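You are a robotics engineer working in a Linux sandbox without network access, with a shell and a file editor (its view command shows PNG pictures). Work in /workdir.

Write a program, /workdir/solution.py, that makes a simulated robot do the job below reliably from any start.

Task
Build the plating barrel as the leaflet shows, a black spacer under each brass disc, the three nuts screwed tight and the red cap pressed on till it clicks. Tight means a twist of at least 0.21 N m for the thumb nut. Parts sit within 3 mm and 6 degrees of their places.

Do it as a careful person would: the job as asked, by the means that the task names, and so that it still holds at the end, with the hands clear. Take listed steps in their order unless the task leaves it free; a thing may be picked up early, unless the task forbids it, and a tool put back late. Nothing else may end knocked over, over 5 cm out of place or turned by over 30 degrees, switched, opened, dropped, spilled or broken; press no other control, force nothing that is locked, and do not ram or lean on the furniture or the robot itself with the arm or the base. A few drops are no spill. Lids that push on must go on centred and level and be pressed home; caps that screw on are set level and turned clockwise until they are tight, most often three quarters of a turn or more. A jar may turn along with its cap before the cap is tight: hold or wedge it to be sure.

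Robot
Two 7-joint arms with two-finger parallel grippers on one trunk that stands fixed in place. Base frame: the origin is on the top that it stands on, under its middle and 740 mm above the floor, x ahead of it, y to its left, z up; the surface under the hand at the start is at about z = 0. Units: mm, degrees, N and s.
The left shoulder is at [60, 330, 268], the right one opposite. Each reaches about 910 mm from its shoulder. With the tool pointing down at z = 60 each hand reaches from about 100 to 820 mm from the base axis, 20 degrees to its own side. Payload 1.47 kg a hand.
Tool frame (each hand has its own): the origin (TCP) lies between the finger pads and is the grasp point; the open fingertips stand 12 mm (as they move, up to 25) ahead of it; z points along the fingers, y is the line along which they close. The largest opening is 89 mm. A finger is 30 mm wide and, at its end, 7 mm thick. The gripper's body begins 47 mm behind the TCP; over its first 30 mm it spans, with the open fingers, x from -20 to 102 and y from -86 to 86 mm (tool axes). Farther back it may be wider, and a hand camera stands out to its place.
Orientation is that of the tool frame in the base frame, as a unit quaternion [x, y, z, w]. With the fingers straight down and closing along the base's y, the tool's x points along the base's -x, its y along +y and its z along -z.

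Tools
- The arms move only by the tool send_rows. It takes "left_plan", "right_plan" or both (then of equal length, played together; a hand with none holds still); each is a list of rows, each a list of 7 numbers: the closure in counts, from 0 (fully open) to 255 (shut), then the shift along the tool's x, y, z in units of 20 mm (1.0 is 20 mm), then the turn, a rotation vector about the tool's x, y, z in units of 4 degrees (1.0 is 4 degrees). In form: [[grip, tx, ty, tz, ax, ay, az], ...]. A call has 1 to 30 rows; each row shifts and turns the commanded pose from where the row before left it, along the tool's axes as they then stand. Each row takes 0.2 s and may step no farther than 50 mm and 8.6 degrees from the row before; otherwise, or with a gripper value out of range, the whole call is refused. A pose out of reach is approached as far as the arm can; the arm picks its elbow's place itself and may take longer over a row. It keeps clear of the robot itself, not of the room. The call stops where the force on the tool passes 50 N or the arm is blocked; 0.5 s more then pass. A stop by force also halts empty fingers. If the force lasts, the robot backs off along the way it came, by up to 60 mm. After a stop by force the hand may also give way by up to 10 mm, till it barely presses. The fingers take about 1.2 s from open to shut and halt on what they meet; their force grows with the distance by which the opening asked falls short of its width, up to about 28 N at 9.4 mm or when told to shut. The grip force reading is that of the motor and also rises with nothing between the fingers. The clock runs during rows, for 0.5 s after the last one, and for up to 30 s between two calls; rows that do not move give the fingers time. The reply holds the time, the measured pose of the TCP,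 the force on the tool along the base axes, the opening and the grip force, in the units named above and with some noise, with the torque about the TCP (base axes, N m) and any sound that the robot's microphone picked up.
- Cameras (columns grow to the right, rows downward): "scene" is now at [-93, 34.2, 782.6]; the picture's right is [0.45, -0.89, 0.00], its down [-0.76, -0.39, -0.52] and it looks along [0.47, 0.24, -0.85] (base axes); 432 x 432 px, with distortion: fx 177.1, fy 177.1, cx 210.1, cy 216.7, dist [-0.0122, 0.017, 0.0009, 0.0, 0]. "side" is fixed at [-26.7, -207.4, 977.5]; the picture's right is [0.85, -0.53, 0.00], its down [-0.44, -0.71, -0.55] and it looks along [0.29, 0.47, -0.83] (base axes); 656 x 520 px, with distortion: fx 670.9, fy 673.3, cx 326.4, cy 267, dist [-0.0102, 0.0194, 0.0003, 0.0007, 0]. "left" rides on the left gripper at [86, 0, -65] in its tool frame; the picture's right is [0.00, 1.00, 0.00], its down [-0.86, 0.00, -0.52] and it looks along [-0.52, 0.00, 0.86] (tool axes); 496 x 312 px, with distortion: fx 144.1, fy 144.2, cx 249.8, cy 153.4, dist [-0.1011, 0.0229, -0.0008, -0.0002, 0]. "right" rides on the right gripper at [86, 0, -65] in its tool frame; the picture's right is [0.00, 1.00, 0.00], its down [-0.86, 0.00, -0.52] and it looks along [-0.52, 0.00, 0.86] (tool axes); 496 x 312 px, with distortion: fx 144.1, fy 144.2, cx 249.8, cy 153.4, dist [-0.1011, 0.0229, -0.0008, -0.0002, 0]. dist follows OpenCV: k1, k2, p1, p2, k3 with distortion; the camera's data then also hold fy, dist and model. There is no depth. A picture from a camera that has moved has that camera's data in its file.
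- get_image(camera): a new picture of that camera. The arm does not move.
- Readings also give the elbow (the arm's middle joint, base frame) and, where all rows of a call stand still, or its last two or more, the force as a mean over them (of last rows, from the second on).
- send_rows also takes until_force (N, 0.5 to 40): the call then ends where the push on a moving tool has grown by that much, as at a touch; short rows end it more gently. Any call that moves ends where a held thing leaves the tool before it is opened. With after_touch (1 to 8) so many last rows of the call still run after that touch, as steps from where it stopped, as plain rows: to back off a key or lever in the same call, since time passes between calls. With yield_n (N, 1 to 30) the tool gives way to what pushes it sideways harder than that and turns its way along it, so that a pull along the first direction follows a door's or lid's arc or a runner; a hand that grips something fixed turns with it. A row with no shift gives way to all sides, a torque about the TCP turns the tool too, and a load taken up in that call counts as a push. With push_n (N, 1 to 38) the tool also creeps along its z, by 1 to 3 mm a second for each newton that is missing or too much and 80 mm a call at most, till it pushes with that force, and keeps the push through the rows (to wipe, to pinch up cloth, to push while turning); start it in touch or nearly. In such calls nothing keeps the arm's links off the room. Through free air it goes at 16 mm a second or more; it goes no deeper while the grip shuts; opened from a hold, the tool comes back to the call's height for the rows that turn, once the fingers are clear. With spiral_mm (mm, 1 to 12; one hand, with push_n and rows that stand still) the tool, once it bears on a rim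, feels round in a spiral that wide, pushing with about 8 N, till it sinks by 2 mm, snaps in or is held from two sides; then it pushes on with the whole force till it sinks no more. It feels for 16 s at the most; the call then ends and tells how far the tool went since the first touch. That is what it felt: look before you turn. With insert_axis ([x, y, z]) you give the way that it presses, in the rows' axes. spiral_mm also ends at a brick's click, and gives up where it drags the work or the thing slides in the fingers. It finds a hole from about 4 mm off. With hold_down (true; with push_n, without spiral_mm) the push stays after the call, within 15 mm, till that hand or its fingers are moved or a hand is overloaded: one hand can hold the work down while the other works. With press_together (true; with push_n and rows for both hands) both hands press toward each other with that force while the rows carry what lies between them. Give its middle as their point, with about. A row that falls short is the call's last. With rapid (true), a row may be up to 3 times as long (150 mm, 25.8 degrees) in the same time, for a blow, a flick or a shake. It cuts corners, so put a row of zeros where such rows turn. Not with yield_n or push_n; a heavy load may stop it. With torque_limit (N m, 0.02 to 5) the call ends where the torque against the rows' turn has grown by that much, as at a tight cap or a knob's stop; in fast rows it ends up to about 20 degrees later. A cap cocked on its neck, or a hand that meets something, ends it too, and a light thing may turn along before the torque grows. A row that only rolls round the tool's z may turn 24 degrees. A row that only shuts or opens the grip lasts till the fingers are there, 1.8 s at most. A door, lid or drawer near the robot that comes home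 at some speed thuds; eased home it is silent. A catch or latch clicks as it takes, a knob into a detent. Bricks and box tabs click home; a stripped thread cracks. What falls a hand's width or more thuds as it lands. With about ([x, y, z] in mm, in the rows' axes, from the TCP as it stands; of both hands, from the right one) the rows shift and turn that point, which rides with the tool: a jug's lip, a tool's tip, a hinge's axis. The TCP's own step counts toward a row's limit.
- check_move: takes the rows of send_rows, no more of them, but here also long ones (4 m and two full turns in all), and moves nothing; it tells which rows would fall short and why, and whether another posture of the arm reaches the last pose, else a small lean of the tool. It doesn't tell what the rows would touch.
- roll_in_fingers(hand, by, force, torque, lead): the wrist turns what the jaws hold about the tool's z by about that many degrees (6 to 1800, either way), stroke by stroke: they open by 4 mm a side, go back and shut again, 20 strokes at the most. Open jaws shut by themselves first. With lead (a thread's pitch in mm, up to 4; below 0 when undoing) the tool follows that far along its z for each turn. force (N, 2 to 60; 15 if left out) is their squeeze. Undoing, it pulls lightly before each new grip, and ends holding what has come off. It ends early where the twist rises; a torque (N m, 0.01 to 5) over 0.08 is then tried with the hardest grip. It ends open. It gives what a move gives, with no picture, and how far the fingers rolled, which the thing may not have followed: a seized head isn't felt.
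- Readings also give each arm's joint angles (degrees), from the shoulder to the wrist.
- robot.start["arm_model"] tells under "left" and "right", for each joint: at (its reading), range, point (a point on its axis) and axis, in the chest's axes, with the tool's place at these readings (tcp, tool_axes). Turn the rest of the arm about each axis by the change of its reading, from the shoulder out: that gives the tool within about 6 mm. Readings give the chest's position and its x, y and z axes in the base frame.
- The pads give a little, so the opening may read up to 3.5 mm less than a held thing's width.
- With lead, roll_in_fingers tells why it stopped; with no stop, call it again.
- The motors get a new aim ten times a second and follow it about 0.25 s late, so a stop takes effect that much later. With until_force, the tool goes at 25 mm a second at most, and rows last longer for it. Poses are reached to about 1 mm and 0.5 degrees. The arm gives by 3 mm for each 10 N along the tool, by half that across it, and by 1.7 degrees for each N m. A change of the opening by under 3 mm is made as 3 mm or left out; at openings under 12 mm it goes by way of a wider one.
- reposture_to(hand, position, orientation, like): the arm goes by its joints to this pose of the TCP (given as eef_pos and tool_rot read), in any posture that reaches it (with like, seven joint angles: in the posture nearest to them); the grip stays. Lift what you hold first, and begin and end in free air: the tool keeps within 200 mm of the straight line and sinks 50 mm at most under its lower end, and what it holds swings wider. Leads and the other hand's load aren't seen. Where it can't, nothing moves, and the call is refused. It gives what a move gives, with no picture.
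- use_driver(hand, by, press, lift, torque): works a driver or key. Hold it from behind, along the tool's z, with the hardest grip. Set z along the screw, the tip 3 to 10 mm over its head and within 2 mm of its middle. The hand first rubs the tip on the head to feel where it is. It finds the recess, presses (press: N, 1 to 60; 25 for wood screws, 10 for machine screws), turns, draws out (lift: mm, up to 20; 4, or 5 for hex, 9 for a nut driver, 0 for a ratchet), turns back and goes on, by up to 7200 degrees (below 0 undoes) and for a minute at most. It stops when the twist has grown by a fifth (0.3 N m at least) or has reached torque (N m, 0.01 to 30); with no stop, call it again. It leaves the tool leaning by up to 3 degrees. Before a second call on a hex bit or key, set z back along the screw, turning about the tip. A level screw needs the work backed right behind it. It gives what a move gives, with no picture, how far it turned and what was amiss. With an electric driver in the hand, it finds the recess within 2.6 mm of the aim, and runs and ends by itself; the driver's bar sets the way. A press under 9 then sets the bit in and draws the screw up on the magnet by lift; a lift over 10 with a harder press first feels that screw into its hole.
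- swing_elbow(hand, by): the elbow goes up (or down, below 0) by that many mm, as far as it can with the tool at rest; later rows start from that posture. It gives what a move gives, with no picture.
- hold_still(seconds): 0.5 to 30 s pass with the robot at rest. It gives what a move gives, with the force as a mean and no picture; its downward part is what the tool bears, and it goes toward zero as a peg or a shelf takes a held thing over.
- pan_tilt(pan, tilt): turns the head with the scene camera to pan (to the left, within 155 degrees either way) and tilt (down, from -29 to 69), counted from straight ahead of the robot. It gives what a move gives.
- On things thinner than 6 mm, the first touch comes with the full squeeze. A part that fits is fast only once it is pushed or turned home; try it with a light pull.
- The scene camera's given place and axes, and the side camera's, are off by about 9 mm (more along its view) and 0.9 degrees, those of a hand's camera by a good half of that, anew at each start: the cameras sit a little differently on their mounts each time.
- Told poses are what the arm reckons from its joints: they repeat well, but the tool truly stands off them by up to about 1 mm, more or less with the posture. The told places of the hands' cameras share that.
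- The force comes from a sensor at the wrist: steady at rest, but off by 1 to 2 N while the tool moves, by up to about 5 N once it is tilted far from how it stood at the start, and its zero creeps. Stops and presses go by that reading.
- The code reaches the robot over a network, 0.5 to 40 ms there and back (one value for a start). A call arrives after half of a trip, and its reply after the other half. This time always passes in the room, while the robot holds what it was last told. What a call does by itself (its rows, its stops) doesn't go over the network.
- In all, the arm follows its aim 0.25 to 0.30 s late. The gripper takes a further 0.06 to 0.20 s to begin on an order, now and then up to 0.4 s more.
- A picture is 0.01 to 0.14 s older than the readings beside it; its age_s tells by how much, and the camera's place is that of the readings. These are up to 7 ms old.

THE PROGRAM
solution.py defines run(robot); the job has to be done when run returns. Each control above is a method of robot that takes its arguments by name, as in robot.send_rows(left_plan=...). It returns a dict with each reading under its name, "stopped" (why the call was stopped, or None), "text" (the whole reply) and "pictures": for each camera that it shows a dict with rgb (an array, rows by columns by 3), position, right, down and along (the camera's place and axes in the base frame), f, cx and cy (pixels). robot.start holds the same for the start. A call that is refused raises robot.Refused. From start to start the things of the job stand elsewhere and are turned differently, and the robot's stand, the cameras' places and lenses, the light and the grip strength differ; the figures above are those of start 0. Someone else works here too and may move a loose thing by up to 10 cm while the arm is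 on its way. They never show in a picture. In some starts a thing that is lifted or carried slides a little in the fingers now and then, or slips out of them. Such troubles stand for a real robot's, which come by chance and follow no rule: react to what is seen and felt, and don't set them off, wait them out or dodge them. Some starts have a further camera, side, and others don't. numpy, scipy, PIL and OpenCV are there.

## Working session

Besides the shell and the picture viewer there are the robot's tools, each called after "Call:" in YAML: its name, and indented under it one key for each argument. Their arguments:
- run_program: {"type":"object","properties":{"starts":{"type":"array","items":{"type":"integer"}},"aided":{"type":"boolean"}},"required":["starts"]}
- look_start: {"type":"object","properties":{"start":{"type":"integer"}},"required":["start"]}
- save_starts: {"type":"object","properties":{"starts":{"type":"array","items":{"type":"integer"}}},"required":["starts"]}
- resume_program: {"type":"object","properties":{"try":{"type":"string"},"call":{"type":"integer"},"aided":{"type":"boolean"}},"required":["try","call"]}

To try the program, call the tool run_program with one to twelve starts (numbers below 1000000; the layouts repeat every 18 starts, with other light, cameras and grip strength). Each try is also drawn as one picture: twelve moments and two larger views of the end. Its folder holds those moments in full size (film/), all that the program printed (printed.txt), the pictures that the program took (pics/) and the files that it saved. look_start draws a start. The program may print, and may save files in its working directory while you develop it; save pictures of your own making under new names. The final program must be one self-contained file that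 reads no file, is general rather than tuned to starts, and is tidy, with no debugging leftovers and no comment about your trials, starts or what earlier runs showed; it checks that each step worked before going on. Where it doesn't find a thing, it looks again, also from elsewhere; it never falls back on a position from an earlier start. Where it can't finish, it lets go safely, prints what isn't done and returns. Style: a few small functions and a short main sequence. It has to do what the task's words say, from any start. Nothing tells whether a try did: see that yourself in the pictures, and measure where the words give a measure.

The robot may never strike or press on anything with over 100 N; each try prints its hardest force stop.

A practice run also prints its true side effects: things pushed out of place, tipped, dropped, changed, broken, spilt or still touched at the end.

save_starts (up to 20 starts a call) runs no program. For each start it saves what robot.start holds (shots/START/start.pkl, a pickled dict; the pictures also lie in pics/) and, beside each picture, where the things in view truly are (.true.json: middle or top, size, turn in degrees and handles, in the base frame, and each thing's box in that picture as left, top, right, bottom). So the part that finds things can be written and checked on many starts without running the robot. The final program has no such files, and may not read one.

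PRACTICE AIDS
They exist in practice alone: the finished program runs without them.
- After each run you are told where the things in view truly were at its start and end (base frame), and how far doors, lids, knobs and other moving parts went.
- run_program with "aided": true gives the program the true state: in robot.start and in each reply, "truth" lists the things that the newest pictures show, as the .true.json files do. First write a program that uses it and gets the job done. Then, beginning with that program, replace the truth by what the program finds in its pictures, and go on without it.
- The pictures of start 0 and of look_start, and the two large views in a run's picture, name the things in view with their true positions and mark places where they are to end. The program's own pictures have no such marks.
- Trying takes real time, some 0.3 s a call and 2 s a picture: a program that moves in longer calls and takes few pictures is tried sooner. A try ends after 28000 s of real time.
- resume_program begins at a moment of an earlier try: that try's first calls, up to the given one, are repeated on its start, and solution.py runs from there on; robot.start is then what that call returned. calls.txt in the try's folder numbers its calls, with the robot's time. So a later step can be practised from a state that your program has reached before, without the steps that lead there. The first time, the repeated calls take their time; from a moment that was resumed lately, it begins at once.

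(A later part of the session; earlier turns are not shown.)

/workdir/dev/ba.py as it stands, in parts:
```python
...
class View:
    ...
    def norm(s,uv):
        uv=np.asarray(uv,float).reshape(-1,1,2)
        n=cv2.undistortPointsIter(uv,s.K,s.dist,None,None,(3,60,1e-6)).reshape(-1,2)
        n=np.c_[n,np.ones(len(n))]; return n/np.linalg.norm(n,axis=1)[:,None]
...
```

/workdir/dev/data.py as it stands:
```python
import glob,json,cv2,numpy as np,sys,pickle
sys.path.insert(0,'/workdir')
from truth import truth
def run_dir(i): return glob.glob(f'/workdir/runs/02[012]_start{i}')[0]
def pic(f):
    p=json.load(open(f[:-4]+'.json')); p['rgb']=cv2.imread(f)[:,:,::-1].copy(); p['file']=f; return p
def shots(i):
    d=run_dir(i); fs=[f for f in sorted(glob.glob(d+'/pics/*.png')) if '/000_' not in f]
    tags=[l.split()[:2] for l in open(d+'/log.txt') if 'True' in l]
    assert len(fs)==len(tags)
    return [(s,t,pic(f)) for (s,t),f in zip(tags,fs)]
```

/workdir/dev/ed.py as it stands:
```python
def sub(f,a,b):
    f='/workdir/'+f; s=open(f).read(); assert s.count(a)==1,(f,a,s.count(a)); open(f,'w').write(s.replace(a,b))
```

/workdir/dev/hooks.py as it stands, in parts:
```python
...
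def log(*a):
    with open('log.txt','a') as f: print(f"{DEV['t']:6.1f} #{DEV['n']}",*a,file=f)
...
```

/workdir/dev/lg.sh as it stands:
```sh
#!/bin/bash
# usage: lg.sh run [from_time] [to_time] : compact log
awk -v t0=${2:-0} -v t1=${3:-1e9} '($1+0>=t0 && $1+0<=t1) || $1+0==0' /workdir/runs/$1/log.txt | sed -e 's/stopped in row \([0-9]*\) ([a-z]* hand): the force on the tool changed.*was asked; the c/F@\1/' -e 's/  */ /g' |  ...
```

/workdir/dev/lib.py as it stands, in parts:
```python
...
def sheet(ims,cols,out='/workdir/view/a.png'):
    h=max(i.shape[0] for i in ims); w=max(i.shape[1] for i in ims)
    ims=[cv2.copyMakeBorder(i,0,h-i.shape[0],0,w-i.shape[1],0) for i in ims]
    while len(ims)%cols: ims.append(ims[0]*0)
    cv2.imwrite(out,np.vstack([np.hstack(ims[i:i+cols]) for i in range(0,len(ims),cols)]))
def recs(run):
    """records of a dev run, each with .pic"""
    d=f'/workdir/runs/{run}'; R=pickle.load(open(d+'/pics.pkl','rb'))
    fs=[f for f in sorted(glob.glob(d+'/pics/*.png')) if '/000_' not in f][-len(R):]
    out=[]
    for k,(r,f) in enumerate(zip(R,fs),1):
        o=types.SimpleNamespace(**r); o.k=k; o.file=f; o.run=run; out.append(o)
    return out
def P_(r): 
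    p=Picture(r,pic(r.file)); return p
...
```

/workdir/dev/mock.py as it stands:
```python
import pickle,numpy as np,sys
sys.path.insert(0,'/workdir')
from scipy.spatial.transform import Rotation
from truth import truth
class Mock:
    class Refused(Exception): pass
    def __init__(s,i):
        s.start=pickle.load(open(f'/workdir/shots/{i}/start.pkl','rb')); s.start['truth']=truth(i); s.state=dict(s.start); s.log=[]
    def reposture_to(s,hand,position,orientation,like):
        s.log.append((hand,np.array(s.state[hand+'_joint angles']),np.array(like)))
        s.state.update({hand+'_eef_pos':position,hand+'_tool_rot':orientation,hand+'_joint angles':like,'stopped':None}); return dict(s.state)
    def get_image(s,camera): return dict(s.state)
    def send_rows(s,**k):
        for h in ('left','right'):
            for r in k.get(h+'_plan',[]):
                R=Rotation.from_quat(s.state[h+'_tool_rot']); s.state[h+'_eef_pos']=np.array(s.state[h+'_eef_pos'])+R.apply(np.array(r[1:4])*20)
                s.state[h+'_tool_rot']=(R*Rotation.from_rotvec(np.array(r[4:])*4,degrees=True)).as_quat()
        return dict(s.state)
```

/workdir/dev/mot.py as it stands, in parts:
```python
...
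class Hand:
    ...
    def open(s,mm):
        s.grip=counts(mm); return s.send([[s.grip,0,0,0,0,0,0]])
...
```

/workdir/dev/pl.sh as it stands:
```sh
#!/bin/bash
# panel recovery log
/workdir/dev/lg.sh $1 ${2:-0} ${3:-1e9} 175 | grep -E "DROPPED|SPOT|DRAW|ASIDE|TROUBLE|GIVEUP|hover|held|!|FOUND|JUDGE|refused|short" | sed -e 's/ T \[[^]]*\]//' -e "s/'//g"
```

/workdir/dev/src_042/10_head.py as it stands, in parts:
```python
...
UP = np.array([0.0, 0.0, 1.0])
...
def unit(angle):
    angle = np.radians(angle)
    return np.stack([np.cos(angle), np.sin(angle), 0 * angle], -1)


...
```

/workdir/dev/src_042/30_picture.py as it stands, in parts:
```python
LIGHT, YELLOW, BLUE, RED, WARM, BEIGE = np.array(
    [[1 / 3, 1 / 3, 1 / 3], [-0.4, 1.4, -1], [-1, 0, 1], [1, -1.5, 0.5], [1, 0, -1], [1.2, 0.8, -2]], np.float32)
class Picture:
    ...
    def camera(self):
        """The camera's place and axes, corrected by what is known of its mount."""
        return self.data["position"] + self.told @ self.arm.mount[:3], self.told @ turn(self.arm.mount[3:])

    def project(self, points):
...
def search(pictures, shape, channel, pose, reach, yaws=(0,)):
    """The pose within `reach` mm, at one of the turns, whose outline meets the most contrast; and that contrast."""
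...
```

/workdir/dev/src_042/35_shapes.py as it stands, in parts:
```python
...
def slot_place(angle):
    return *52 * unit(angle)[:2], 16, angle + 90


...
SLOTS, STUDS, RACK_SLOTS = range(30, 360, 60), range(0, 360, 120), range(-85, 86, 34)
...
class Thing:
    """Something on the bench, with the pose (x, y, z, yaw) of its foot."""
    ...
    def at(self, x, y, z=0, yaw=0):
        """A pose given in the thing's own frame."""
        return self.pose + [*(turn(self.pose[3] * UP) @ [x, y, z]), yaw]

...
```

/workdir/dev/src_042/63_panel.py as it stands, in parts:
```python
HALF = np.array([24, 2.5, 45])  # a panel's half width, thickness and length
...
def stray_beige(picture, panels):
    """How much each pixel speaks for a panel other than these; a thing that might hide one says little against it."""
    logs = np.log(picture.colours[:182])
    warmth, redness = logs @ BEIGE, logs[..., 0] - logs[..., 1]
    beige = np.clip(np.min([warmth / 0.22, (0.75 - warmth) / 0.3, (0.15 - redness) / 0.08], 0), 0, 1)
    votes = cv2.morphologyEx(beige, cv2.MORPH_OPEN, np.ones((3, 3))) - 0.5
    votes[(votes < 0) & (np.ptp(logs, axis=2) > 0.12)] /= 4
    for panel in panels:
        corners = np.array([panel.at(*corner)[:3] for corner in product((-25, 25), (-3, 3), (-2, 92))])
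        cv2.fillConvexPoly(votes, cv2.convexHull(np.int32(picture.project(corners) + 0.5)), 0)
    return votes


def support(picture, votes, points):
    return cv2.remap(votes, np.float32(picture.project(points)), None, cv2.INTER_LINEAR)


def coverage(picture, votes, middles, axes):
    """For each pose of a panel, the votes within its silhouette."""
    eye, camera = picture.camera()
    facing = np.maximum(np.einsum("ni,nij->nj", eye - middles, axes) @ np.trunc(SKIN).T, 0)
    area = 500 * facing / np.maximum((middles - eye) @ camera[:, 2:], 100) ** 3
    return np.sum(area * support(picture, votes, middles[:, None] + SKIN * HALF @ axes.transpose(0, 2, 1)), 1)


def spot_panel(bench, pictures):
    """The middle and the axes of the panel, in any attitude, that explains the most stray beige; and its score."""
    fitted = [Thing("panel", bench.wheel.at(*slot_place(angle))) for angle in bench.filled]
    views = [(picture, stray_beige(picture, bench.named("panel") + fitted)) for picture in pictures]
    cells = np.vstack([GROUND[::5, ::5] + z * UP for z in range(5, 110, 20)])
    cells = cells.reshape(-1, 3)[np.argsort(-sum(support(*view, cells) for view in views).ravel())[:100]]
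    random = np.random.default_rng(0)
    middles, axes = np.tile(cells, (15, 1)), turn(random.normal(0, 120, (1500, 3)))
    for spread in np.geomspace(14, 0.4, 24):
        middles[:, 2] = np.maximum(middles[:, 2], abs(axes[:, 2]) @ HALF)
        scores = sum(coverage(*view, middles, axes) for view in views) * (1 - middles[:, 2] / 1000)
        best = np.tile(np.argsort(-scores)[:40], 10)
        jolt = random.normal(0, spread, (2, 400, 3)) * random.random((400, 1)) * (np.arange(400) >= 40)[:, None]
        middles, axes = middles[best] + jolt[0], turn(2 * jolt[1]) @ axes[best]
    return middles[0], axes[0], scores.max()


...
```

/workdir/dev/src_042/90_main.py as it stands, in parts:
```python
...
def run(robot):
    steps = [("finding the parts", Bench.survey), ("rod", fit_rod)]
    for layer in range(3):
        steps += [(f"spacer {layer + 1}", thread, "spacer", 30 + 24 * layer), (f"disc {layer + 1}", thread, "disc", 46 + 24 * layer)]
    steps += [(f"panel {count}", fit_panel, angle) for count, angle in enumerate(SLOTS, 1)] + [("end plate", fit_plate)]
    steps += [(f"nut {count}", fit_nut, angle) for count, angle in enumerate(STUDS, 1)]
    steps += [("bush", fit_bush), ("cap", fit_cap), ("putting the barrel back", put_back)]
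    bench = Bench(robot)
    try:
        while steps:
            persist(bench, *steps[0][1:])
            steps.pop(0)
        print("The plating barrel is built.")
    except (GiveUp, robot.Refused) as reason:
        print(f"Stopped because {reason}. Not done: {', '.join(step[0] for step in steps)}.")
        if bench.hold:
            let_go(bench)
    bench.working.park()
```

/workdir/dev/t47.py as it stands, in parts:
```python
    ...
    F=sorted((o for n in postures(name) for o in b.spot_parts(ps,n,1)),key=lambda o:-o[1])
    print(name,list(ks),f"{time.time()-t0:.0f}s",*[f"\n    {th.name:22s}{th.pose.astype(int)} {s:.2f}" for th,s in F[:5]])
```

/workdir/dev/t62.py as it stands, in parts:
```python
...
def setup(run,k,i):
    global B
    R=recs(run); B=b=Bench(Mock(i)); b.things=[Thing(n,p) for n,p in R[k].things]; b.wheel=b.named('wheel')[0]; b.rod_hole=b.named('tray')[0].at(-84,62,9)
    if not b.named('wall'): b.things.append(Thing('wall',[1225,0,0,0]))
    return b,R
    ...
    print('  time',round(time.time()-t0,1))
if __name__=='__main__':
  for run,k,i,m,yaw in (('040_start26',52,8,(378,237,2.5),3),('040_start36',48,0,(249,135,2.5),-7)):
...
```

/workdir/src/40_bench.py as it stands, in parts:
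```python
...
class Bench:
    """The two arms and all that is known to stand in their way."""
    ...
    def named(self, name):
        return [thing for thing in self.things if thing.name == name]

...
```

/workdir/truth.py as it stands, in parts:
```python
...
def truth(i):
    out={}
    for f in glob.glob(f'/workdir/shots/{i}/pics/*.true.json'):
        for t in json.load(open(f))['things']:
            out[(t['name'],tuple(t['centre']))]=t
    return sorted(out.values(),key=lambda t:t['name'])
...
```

View /workdir/view/a.png

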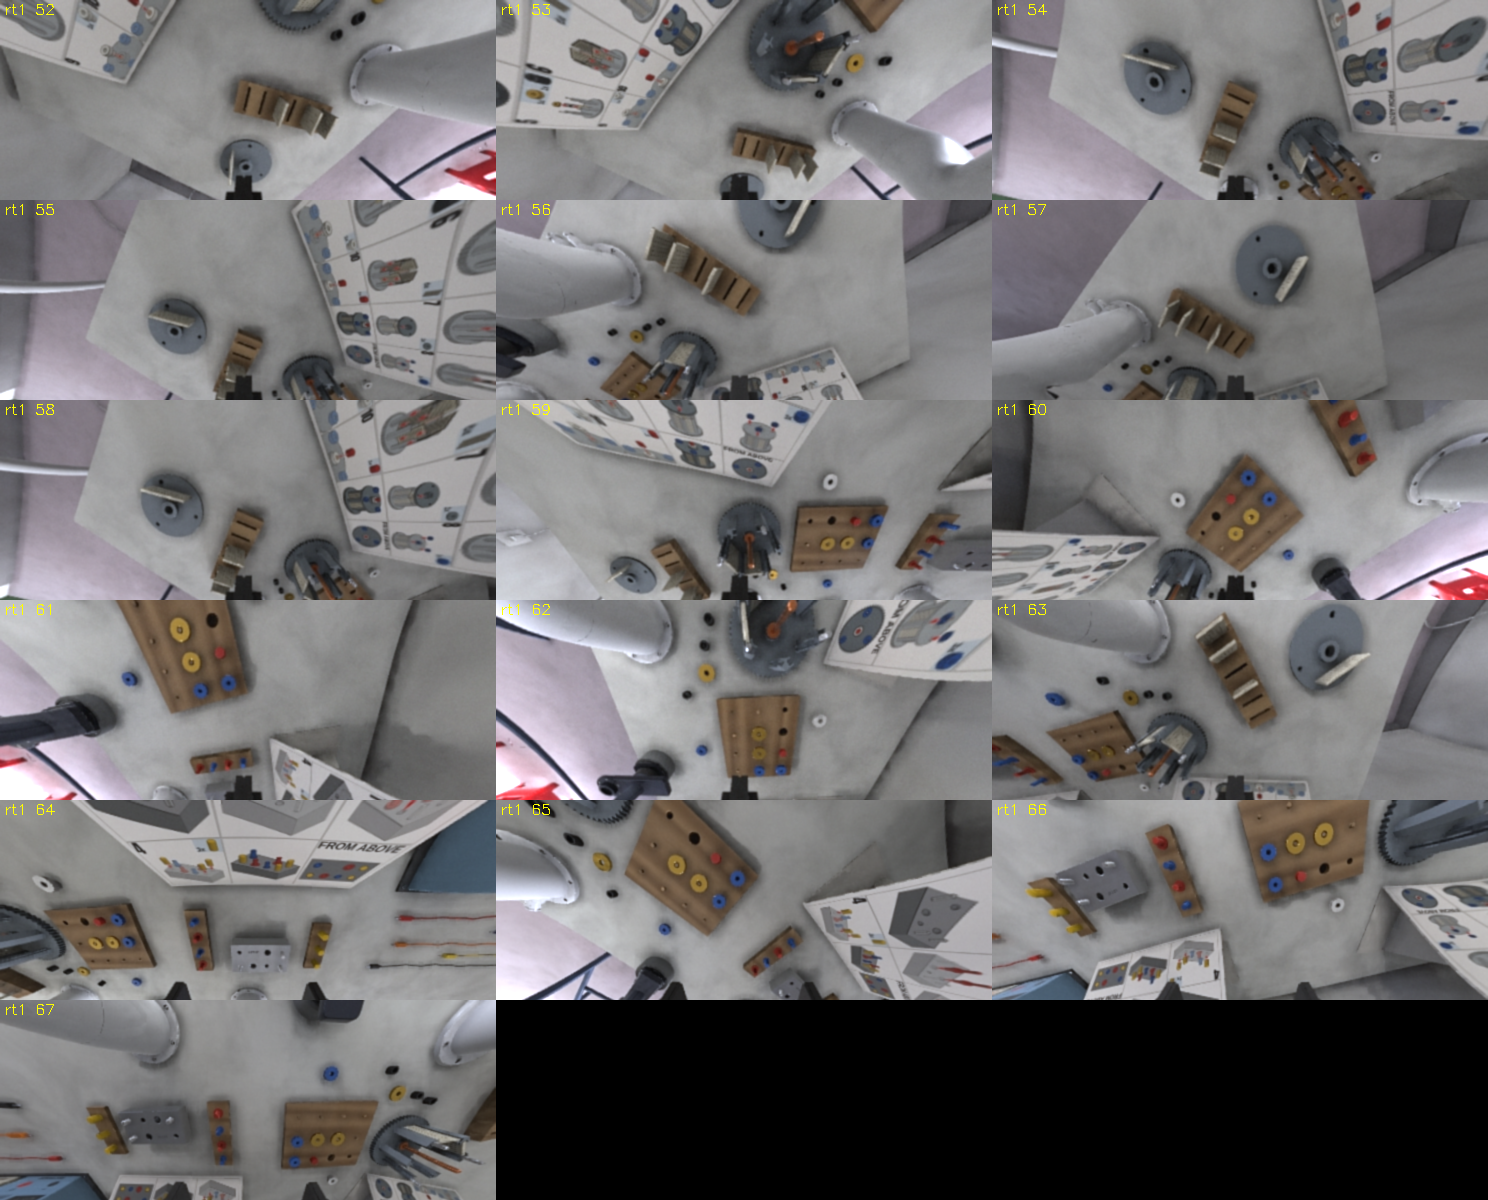

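```bash
cd /workdir/dev && cat > t66.py <<'E'
from t62 import *
b,R=setup('042_start1',52,1); b.filled=[30,90]
ps=[P_(r) for r in R[51:67]]
fitted = [Thing("panel", b.wheel.at(*slot_place(angle))) for angle in b.filled]
V=[(p,stray_beige(p,b.named('panel')+fitted)) for p in ps]
m=np.array([203,715,34.]); 
for yaw in (32,122):
    ax=np.array([UP,unit(yaw+90),unit(yaw)]).T
    print(yaw,[round(float(coverage(*v,m[None],ax[None])[0]),2) for v in V])
ims=[]
for k in (2,3,4,5,6,11):
    p,v=V[k]; c=p.project(m).astype(int); s=np.s_[max(c[1]-40,0):c[1]+40,c[0]-50:c[0]+50]
    ims+=[cv2.resize(np.clip(p.colours[s]*120,0,255).astype(np.uint8)[...,::-1],None,fx=3,fy=3),cv2.resize(np.dstack([np.uint8((v[s]+.5)*255)]*3),None,fx=3,fy=3,interpolation=0)]
    l=np.log(p.colours[c[1],c[0]]); print(k,l@BEIGE,l)
sheet(ims,4)
E
python3 t66.py
```

```text
32 [-0.16, 0.0, -0.36, -0.11, -0.36, -0.07, -0.18, -0.23, 0.0, 0.0, 0.0, -0.24, 0.0, 0.0, 0.0, 0.0]
122 [-0.04, -0.0, -0.02, 0.09, -0.03, 0.02, 0.04, -0.03, 0.0, 0.0, 0.0, -0.04, 0.0, 0.0, 0.0, 0.0]
2 0.18996114 [-0.19 -0.21 -0.29]
3 0.1799246 [-0.5  -0.53 -0.61]
4 0.11720303 [0.25 0.23 0.18]
5 0.18041995 [-0.13 -0.16 -0.24]
6 0.16653618 [-0.46 -0.48 -0.55]
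11 0.13326742 [0.1  0.08 0.02]
```

View /workdir/view/a.png

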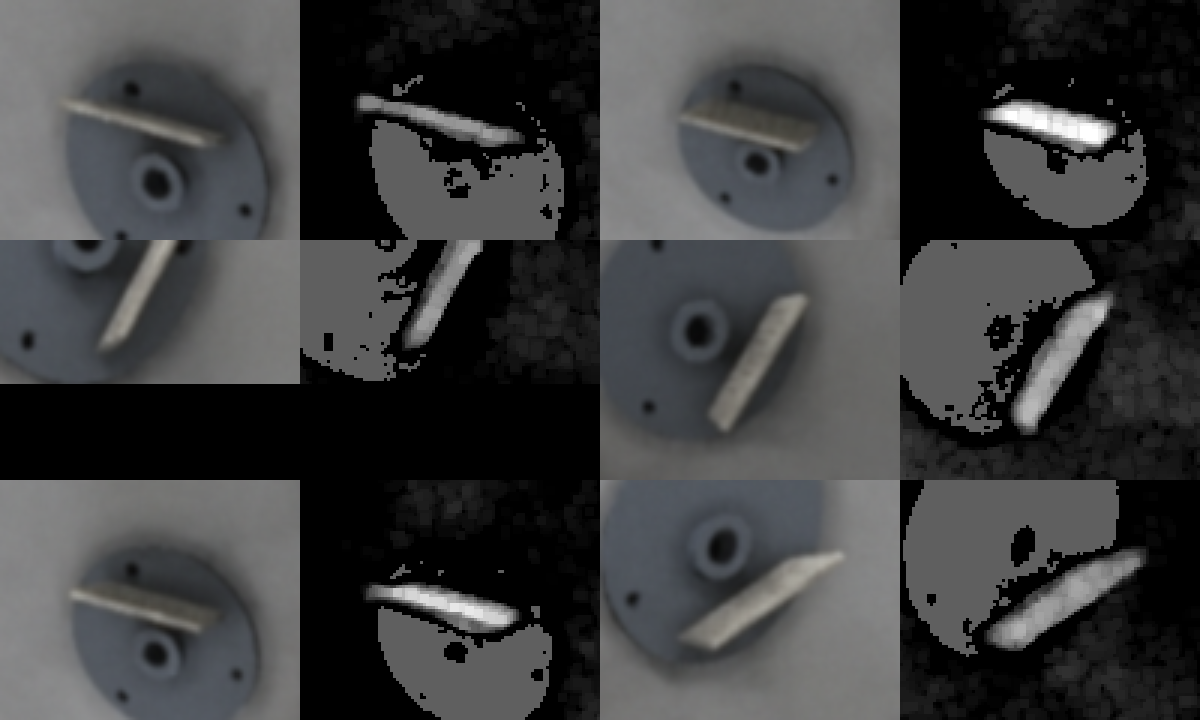

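```bash
cd /workdir/dev && cat > t67.py <<'E'
from lib import *
import re,lib
def cases():
    out=[]
    for s in (0,1,2,3,4,6,7,8,9,11,14,15):
        run=f'042_start{s}'; L=open(f'/workdir/runs/{run}/log.txt').read().split('\n'); R=recs(run); seen=[]; nf=0
        for l in L:
            if ' STEP ' in l and 'fit_panel' in l: nf=SLOTS.index(int(l.split()[-1]))
            m=re.search(r'SPOT pics(\d+)-(\d+) \[(.*?)\].*score (\S+) true \[(.*?)\]',l)
            if not m: continue
            a,b=int(m[1]),int(m[2]); t=np.array(m[5].split(),float); e=np.array(m[3].split(),float)
            if s==1 and a==52: t=np.array([203,715,34,32,90.])
            elif np.linalg.norm(t[:3]-e)>25: continue
            if b-a>17 or float(m[4])>1.0 and len(out)%5 or (a,) in seen and b-a>8 and b-a<14 or any(np.linalg.norm(t[:3]-q)<8 for q in seen if len(q)==3) and b-a<14: continue
            seen+=[(a,),t[:3]]; out.append((s,a,b,nf,t,float(m[4])))
    return out
def bench_of(R,a,nf):
    b=Bench.__new__(Bench); b.things=[Thing(n,p) for n,p in R[a].things]; b.wheel=b.named('wheel')[0]; b.filled=list(SLOTS[:nf]); return b
if __name__=='__main__':
    last=None
    for s,a,b_,nf,t,old in cases():
        if s!=last: R=recs(f'042_start{s}'); last=s
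        b=bench_of(R,a,nf); ps=[P_(r) for r in R[a-1:b_]]; t0=time.time()
        m,ax,sc=spot_panel(b,ps); print(s,a,b_,t.astype(int),'err',(m-t[:3]).round(),abs(ax[2]).round(2),f'{old} -> {sc:.2f}',end=' ')
        if b_-a>8:
            cs=np.array([m+c*HALF*1.1@ax.T for c in product((-1,1),repeat=3)]); sb=stray_beige
            def masked(p,k):
                v=sb(p,k); cv2.fillConvexPoly(v,cv2.convexHull(np.int32(p.project(cs)+.5)),0); return np.minimum(v,cv2.erode(np.float32(v!=0),np.ones((3,3)))) 
            lib.stray_beige=masked; f=spot_panel(b,ps); lib.stray_beige=sb; print('false',f[0].round(),f'{f[2]:.2f}',end='')
        print(f' {time.time()-t0:.0f}s')
E
cd .. && python3 - <<'E'
import sys; sys.path.insert(0,'dev')
from ed import sub
f='src/63_panel.py'
sub(f,'''    cells = cells.reshape(-1, 3)[np.argsort(-sum(support(*view, cells) for view in views).ravel())[:100]]
''','''    hints = sum(support(picture, cv2.dilate(votes, np.ones((5, 5))), cells) / np.sum((cells - picture.camera()[0]) ** 2, 2)
                for picture, votes in views)
    cells = cells.reshape(-1, 3)[np.argsort(-hints.ravel())[:100]]
''')
sub(f,"warmth / 0.22","warmth / 0.19")
E
cd dev; timeout 560 python3 t67.py
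```

```text
Traceback (most recent call last):
  File "/workdir/dev/t67.py", line 21, in <module>
    for s,a,b_,nf,t,old in cases():
                           ~~~~~^^
  File "/workdir/dev/t67.py", line 14, in cases
    if b-a>17 or float(m[4])>1.0 and len(out)%5 or (a,) in seen and b-a>8 and b-a<14 or any(np.linalg.norm(t[:3]-q)<8 for q in seen if len(q)==3) and b-a<14: continue
                                                   ^^^^^^^^^^^^
ValueError: The truth value of an array with more than one element is ambiguous. Use a.any() or a.all()
```

```bash
cd /workdir/dev && sed -i 's/ or (a,) in seen and b-a>8 and b-a<14//' t67.py && timeout 570 python3 t67.py
```

```text
0 26 31 [284 522   9  80  86] err [ 1. -2.  2.] [0.14 0.99 0.  ] 2.11 -> 2.27  3s
1 42 47 [207 518  53 -69   0] err [-0. -0. 13.] [0.01 0.   1.  ] 0.43 -> 0.48  3s
1 52 57 [203 715  34  32  90] err [-1.  3.  6.] [1.   0.01 0.03] 0.09 -> 0.21  3s
1 52 67 [203 715  34  32  90] err [-1.  3.  5.] [1.   0.01 0.05] 0.0 -> 0.30 false [565. 512. 130.] 0.17 15s
2 38 43 [300 308  53 -90   3] err [  6.  14. -14.] [0.89 0.24 0.38] 0.1 -> 0.15  2s
2 38 53 [300 308  53 -90   3] err [ 3. 13. -3.] [0.9  0.12 0.42] 0.13 -> 0.19 false [304. 320.  52.] -0.00 12s
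3 45 50 [ 460  343   45 -180  180] err [1. 1. 1.] [0.02 0.03 1.  ] 0.2 -> 0.30  2s
3 75 80 [ 191  251   53 -107    3] err [-0.  2.  7.] [0.01 0.08 1.  ] 0.26 -> 0.30  3s
3 85 90 [ 287  222   53 -107    0] err [ 1.  1. 16.] [0.01 0.02 1.  ] 0.17 -> 0.23  3s
3 95 100 [ 353  202   53 -107    0] err [ 1.  1. 18.] [0.01 0.02 1.  ] 0.28 -> 0.33  2s
4 26 31 [219 129   3 151  90] err [2. 1. 1.] [0.01 1.   0.02] 1.5 -> 1.86  2s
4 68 73 [170 208  53 -84   0] err [-0. -0. 16.] [0.04 0.02 1.  ] 0.53 -> 0.59  2s
4 80 85 [203 227  53 -84  55] err [ 0. -1.  4.] [0.86 0.04 0.52] 0.44 -> 0.53  2s
7 26 31 [262 210  68 -87  27] err [2. 1. 2.] [0.   0.47 0.88] 0.37 -> 0.52  2s
7 32 37 [318 159  53  30   0] err [-1.  0. 15.] [0.06 0.89 0.45] 0.7 -> 0.85  2s
7 44 49 [437  79   3 103  90] err [-0.  1.  1.] [0.02 1.   0.  ] 1.76 -> 2.08  2s
8 26 31 [267 249  55 -86  51] err [ 0.  4. -0.] [0.69 0.07 0.72] 0.29 -> 0.37  2s
8 32 47 [ 303  433   24 -180   90] err [1. 1. 2.] [0.99 0.11 0.  ] 0.48 -> 0.77 false [ 722. -116.   99.] -0.00 11s
8 58 63 [332 312  53 -86  66] err [ 0. -2.  5.] [0.95 0.07 0.31] 0.31 -> 0.41  2s
8 64 79 [ 301  435   24 -180   90] err [2. 1. 2.] [0.99 0.12 0.04] 0.52 -> 0.80 false [ 716. -114.  104.] 0.00 12s
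8 90 95 [276 236  13  96  90] err [ 3. -2.  4.] [0.27 0.95 0.16] 1.53 -> 1.65  2s
11 79 84 [232 227  24   5  90] err [ 1. -0.  3.] [1.   0.08 0.05] 0.24 -> 0.32  2s
```

```bash
cd /workdir && dev/pl.sh 042_start9 215 830 | cut -c1-110 | awk '!(/FORCE/ && p ~ /FORCE/){print} {p=$0}' | grep -v "^ *[0-9.]* #[0-9]* SPOT.*XX" | head -70; dev/pl.sh 042_start11 600 800 | grep -E "SPOT|DROP" | cut -c1-120
```

```text
 230.9 #138 hover panel l [179 411 8] h=96 lean=20 cost=8.4
 241.3 #146 DROPPED panel [180.1 411.8 186.1 95.8] [241.4 251.1 288.9]
 242.9 #148 TROUBLE the panel is not where it should be [g, pick, check, __init__]
 256.2 #160 SPOT pics43-48 [679.2 316.8 46.7] up [76 35 54] yaw 113 score 0.30 true [349. 430. 53. -84. 0.]
 272.9 #172 SPOT pics43-54 [210. 370.4 52. ] up [78 21 58] yaw -92 score 1.32 true [208. 359. 45. -77. 53.]
 291.8 #184 SPOT pics43-60 [210.1 371.4 52.3] up [78 20 57] yaw 87 score 1.46 true [208. 359. 45. -77. 53.]
 303.1 #187 hover lying panel l [215 391 83] h=96 lean=0 cost=6.7
 314.4 #193 held lying panel 7.6
 319.4 #195 hover lying panel l [120 590 0] h=0 lean=0 cost=1.2
 324.8 #198 ! l [140.9 582.3 101.1] F [-0.3 0. 0. ] op 6.5 FORCE
 327.1 #200 ASIDE lying panel [120. 590. 0. 180.]
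 339.0 #213 SPOT pics61-66 [161.9 622.1 4.5] up [ 8 99 0] yaw -69 score 1.84 true [ 163. 622. 6. -158. 91.]
 345.8 #216 hover lying panel l [161 622 0] h=111 lean=40 cost=3.1
 357.4 #222 held lying panel 48.0
 361.3 #224 hover panel l [179 412 8] h=-174 lean=-50 cost=7.9
 366.4 #227 ! l [204.4 414.5 121.1] F [-0.3 -0.2 0.8] op 47.5 FORCE
 376.0 #237 ! l [204.3 415.9 125.5] F [-0.1 -0.1 -0.1] op 33.6 LEFT
 379.3 #239 TROUBLE the panel is not where it should be [set_aside, enter, check, __init__]
 396.0 #252 SPOT pics67-72 [169.1 424.9 34.9] up [ 7 99 8] yaw -104 score 1.96 true [169. 424. 35. -14. 90.]
 403.2 #254 hover lying panel l [189 450 33] h=-30 lean=0 cost=9.2
 410.6 #257 ! l [189.7 450.2 61.1] F [-0.3 0.1 1.1] op 0.0 FORCE
 416.9 #259 DRAW [-50. 86.6 0. ]
 428.3 #271 SPOT pics73-78 [160.7 484.5 20.6] up [11 96 25] yaw 82 score 2.08 true [160. 485. 19. -6. 70.]
 436.5 #274 hover lying panel l [165 517 6] h=82 lean=0 cost=2.6
 449.3 #280 held lying panel 48.0
 452.2 #282 hover lying panel l [120 590 0] h=-0 lean=0 cost=1.2
 460.8 #287 ASIDE lying panel [120. 590. 0. 0.]
 473.0 #300 SPOT pics79-84 [116.3 594.1 6.1] up [ 2 99 5] yaw -156 score 1.61 true [116. 594. 3. -62. 90.]
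 479.2 #303 hover lying panel l [116 594 0] h=-156 lean=40 cost=4.0
 491.6 #309 held lying panel 48.0
 495.1 #310 ! l [203.9 414.8 290.1] F [-0.3 -0.1 -0.1] op 48.0 thud 
 495.1 #311 hover panel l [179 412 8] h=-174 lean=-50 cost=12.9
 500.1 #314 ! l [203.7 415.1 120.7] F [-0.1 -0.4 1. ] op 48.0 FORCE
 537.0 #351 TROUBLE the panel will not go in [stand_panel, g, set_aside, enter]
 538.7 #352 refused reposture_to it found no way there; nothing moved
 549.2 #356 hover panel l [200 510 0] h=-90 lean=-50 cost=6.0
 554.7 #359 ! l [200.6 535.5 93.6] F [-0.1 0.1 1.6] op 48.0 FORCE
 557.0 #361 ASIDE panel [200. 510. 0. 0.]
 569.2 #374 SPOT pics85-90 [202.3 549.1 16.2] up [ 0 99 2] yaw 93 score 2.10 true [202. 559. 6. 8. 85.]
 575.6 #377 hover lying panel l [203 531 14] h=93 lean=0 cost=1.8
 587.2 #383 TROUBLE the lying panel is not where it should be [stand_panel, g, pick, __init__]
 601.7 #396 SPOT pics91-96 [195. 549.5 18.2] up [ 1 99 7] yaw 90 score 2.10 true [191. 559. 6. -6. 86.]
 607.6 #399 hover lying panel l [195 531 16] h=90 lean=0 cost=1.8
 619.5 #405 TROUBLE the lying panel is not where it should be [stand_panel, g, pick, __init__]
 633.5 #418 SPOT pics97-102 [194. 548.6 17.9] up [ 1 99 7] yaw -87 score 2.06 true [190. 558. 6. -1. 86.]
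 639.1 #421 hover lying panel l [195 530 16] h=93 lean=0 cost=1.8
 650.5 #427 TROUBLE the lying panel is not where it should be [stand_panel, g, pick, __init__]
 664.7 #440 SPOT pics103-108 [194.4 547.7 18.7] up [ 0 99 8] yaw 92 score 2.09 true [190. 559. 6. -3. 86.]
 670.5 #443 hover lying panel l [195 529 17] h=92 lean=0 cost=1.8
 681.8 #449 TROUBLE the lying panel is not where it should be [stand_panel, g, pick, __init__]
 695.9 #462 SPOT pics109-114 [193.4 548.8 18. ] up [ 1 99 6] yaw 90 score 2.06 true [190. 559. 6. -4. 86.]
 702.1 #465 hover lying panel l [193 530 16] h=90 lean=0 cost=1.8
 713.6 #471 TROUBLE the lying panel is not where it should be [stand_panel, g, pick, __init__]
 727.7 #484 SPOT pics115-120 [192.5 546.4 16. ] up [ 0 99 6] yaw 101 score 2.10 true [188. 555. 6. 9. 85.]
 734.4 #487 hover lying panel l [192 546 0] h=101 lean=40 cost=6.8
 746.0 #493 held lying panel 48.4
 750.7 #495 hover panel l [180 570 0] h=-90 lean=-50 cost=6.1
 758.4 #500 ASIDE panel [180. 570. 0. 0.]
 764.3 #504 hover panel l [180 570 0] h=0 lean=0 cost=3.8
 765.9 #506 TROUBLE the panel is not where it should be [g, pick, locate_panel, __init__]
 778.2 #519 SPOT pics122-127 [189.6 517.4 6.1] up [14 98 0] yaw -166 score 1.96 true [188. 517. 3. -79. 90.]
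 786.0 #522 hover lying panel l [189 517 0] h=14 lean=40 cost=6.6
 797.9 #528 held lying panel 48.0
 801.8 #529 ! l [219.9 536.3 289.7] F [ 0.2 -0.4 -0.2] op 48.0 thud 
 801.8 #530 hover panel l [220 510 0] h=-90 lean=-50 cost=6.0
 807.6 #533 ! l [220. 536.4 90.9] F [ 0.4 -0.2 0.9] op 48.0 FORCE
 809.7 #535 ASIDE panel [220. 510. 0. 0.]
 815.8 #539 hover panel l [220 510 0] h=0 lean=20 cost=3.9
 817.4 #541 TROUBLE the panel is not where it should be [g, pick, locate_panel, __init__]
 817.4 #541 GIVEUP the panel is not where it should be
 616.5 #397 DROPPED panel [299.2 217.6 184.8 -92.4] [254.7 116.1 289.8]
 630.2 #411 SPOT pics89-94 [ 250.4 -252.7 52.9] up [58 38 71] yaw 134 score 0.09 true [267. 39. 61. -75. 176.]
 659.8 #432 SPOT pics89-104 [ -65.7 -581.4 67.3] up [ 4 58 80] yaw -68 score 0.00 true [ 177. 72. 61. -118. 0.]
 684.8 #445 SPOT pics89-110 [545.6 815. 112.1] up [35 86 34] yaw -40 score 0.00 true [435. 207. 53. -92. 0.]
 724.3 #467 SPOT pics89-120 [572.9 751.7 135.4] up [22 4 97] yaw 10 score 0.00 true [435. 207. 53. -92. 0.]
 760.1 #481 SPOT pics89-126 [ 657.3 -730. 113.8] up [96 10 23] yaw 18 score 0.00 true [267. 39. 61. -75. 176.]
```

```bash
cd /workdir/dev && cat > t68.py <<'E'
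from lib import *
R=recs('042_start9')
for k in (43,61,67,73,79,85,91,115,122,128):
    for r in R[k-1:k+5]:
        T=r.truth['things'] if isinstance(r.truth,dict) else r.truth
        P=[(*np.int32(t['centre']).tolist(),int(t['tilt'])) for t in T if 'panel' in t['name']]
        if len(P)==6: print(r.k,P); break
    else: print(k,'only',P)
E
python3 t68.py; grep -E "#(30[5-9]|31[01]|52[5-9]) " /workdir/runs/042_start9/moves.txt | cut -c1-150
```

```text
43 [(208, 359, 45, 53), (215, 416, 53, 2), (247, 420, 53, 0), (281, 423, 53, 0), (315, 427, 53, 0), (349, 430, 53, 0)]
61 [(115, 593, 3, 90), (163, 622, 6, 91), (253, 420, 53, 0), (286, 425, 53, 0), (320, 429, 53, 0), (354, 433, 53, 0)]
67 [(115, 593, 3, 90), (169, 424, 35, 90), (253, 420, 53, 0), (286, 425, 53, 0), (320, 429, 53, 0), (354, 433, 53, 0)]
73 [(115, 593, 3, 90), (160, 485, 19, 70), (253, 420, 53, 0), (286, 425, 53, 0), (320, 429, 53, 0), (354, 433, 53, 0)]
79 [(116, 594, 3, 90), (120, 590, 8, 90), (253, 420, 53, 0), (286, 425, 53, 0), (320, 429, 53, 0), (354, 433, 53, 0)]
85 [(202, 559, 6, 85), (188, 517, 3, 90), (253, 420, 53, 0), (286, 423, 53, 0), (320, 429, 53, 0), (354, 433, 53, 0)]
91 [(191, 559, 6, 86), (188, 517, 3, 90), (253, 420, 53, 0), (286, 423, 53, 0), (320, 429, 53, 0), (354, 433, 53, 0)]
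115 [(188, 555, 6, 85), (188, 517, 3, 90), (253, 420, 53, 0), (286, 423, 53, 0), (320, 429, 53, 0), (354, 433, 53, 0)]
122 [(181, 530, 8, 90), (188, 517, 3, 90), (253, 420, 53, 0), (286, 423, 53, 0), (320, 429, 53, 0), (354, 433, 53, 0)]
128 [(-25, 651, 3, 90), (223, 509, 45, 0), (253, 420, 53, 0), (286, 423, 53, 0), (320, 429, 53, 0), (354, 433, 53, 0)]
 482.9 #305 send l [ 76.  575.8  57.5] F [-0.1 -0.1  0.4] T [0.0, 0.03, 0.02] op 61.9 0.2   
 486.7 #306 send l [ 77.  576.4  27. ] F [ 0.  -0.1  0.4] T [0.0, 0.05, 0.02] op 61.9 0.1 {'until_force': 6}  
 488.5 #307 send l [ 76.9 576.7  27.5] F [ 0.5 -0.7  4.3] T [-0.02, 0.04, 0.02] op 48.0 27.5   
 489.9 #308 send l [ 76.8 576.1  56.5] F [ 0.1 -0.1 -0.2] T [-0.01, 0.04, 0.02] op 48.0 27.5   
 491.6 #309 send l [ 76.9 576.2 289.9] F [ 0.  -0.3 -0.3] T [0.03, 0.03, 0.03] op 48.0 27.3   
 495.1 #310 repo l [203.9 414.8 290.1] F [-0.3 -0.1 -0.1] T [0.02, -0.04, -0.01] op 48.0 28.2  thud 
 792.9 #525 send l [232.  528.   28.2] F [ 0.2 -0.3  0.3] T [0.05, -0.01, -0.02] op 61.9 0.1 {'until_force': 6}  
 794.8 #526 send l [232.1 528.1  28.3] F [ 0.2 -0.3  0.5] T [0.04, 0.0, -0.02] op 48.0 27.3   
 796.1 #527 send l [232.6 527.9  57.9] F [ 0.1 -0.2 -0.4] T [0.04, 0.0, -0.01] op 48.0 27.2   
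 797.9 #528 send l [231.9 528.2 289.8] F [ 0.3 -0.3 -1. ] T [0.02, 0.07, -0.01] op 48.0 26.7   
 801.8 #529 repo l [219.9 536.3 289.7] F [ 0.2 -0.4 -0.2] T [0.05, 0.01, -0.01] op 48.0 27.6  thud 
```

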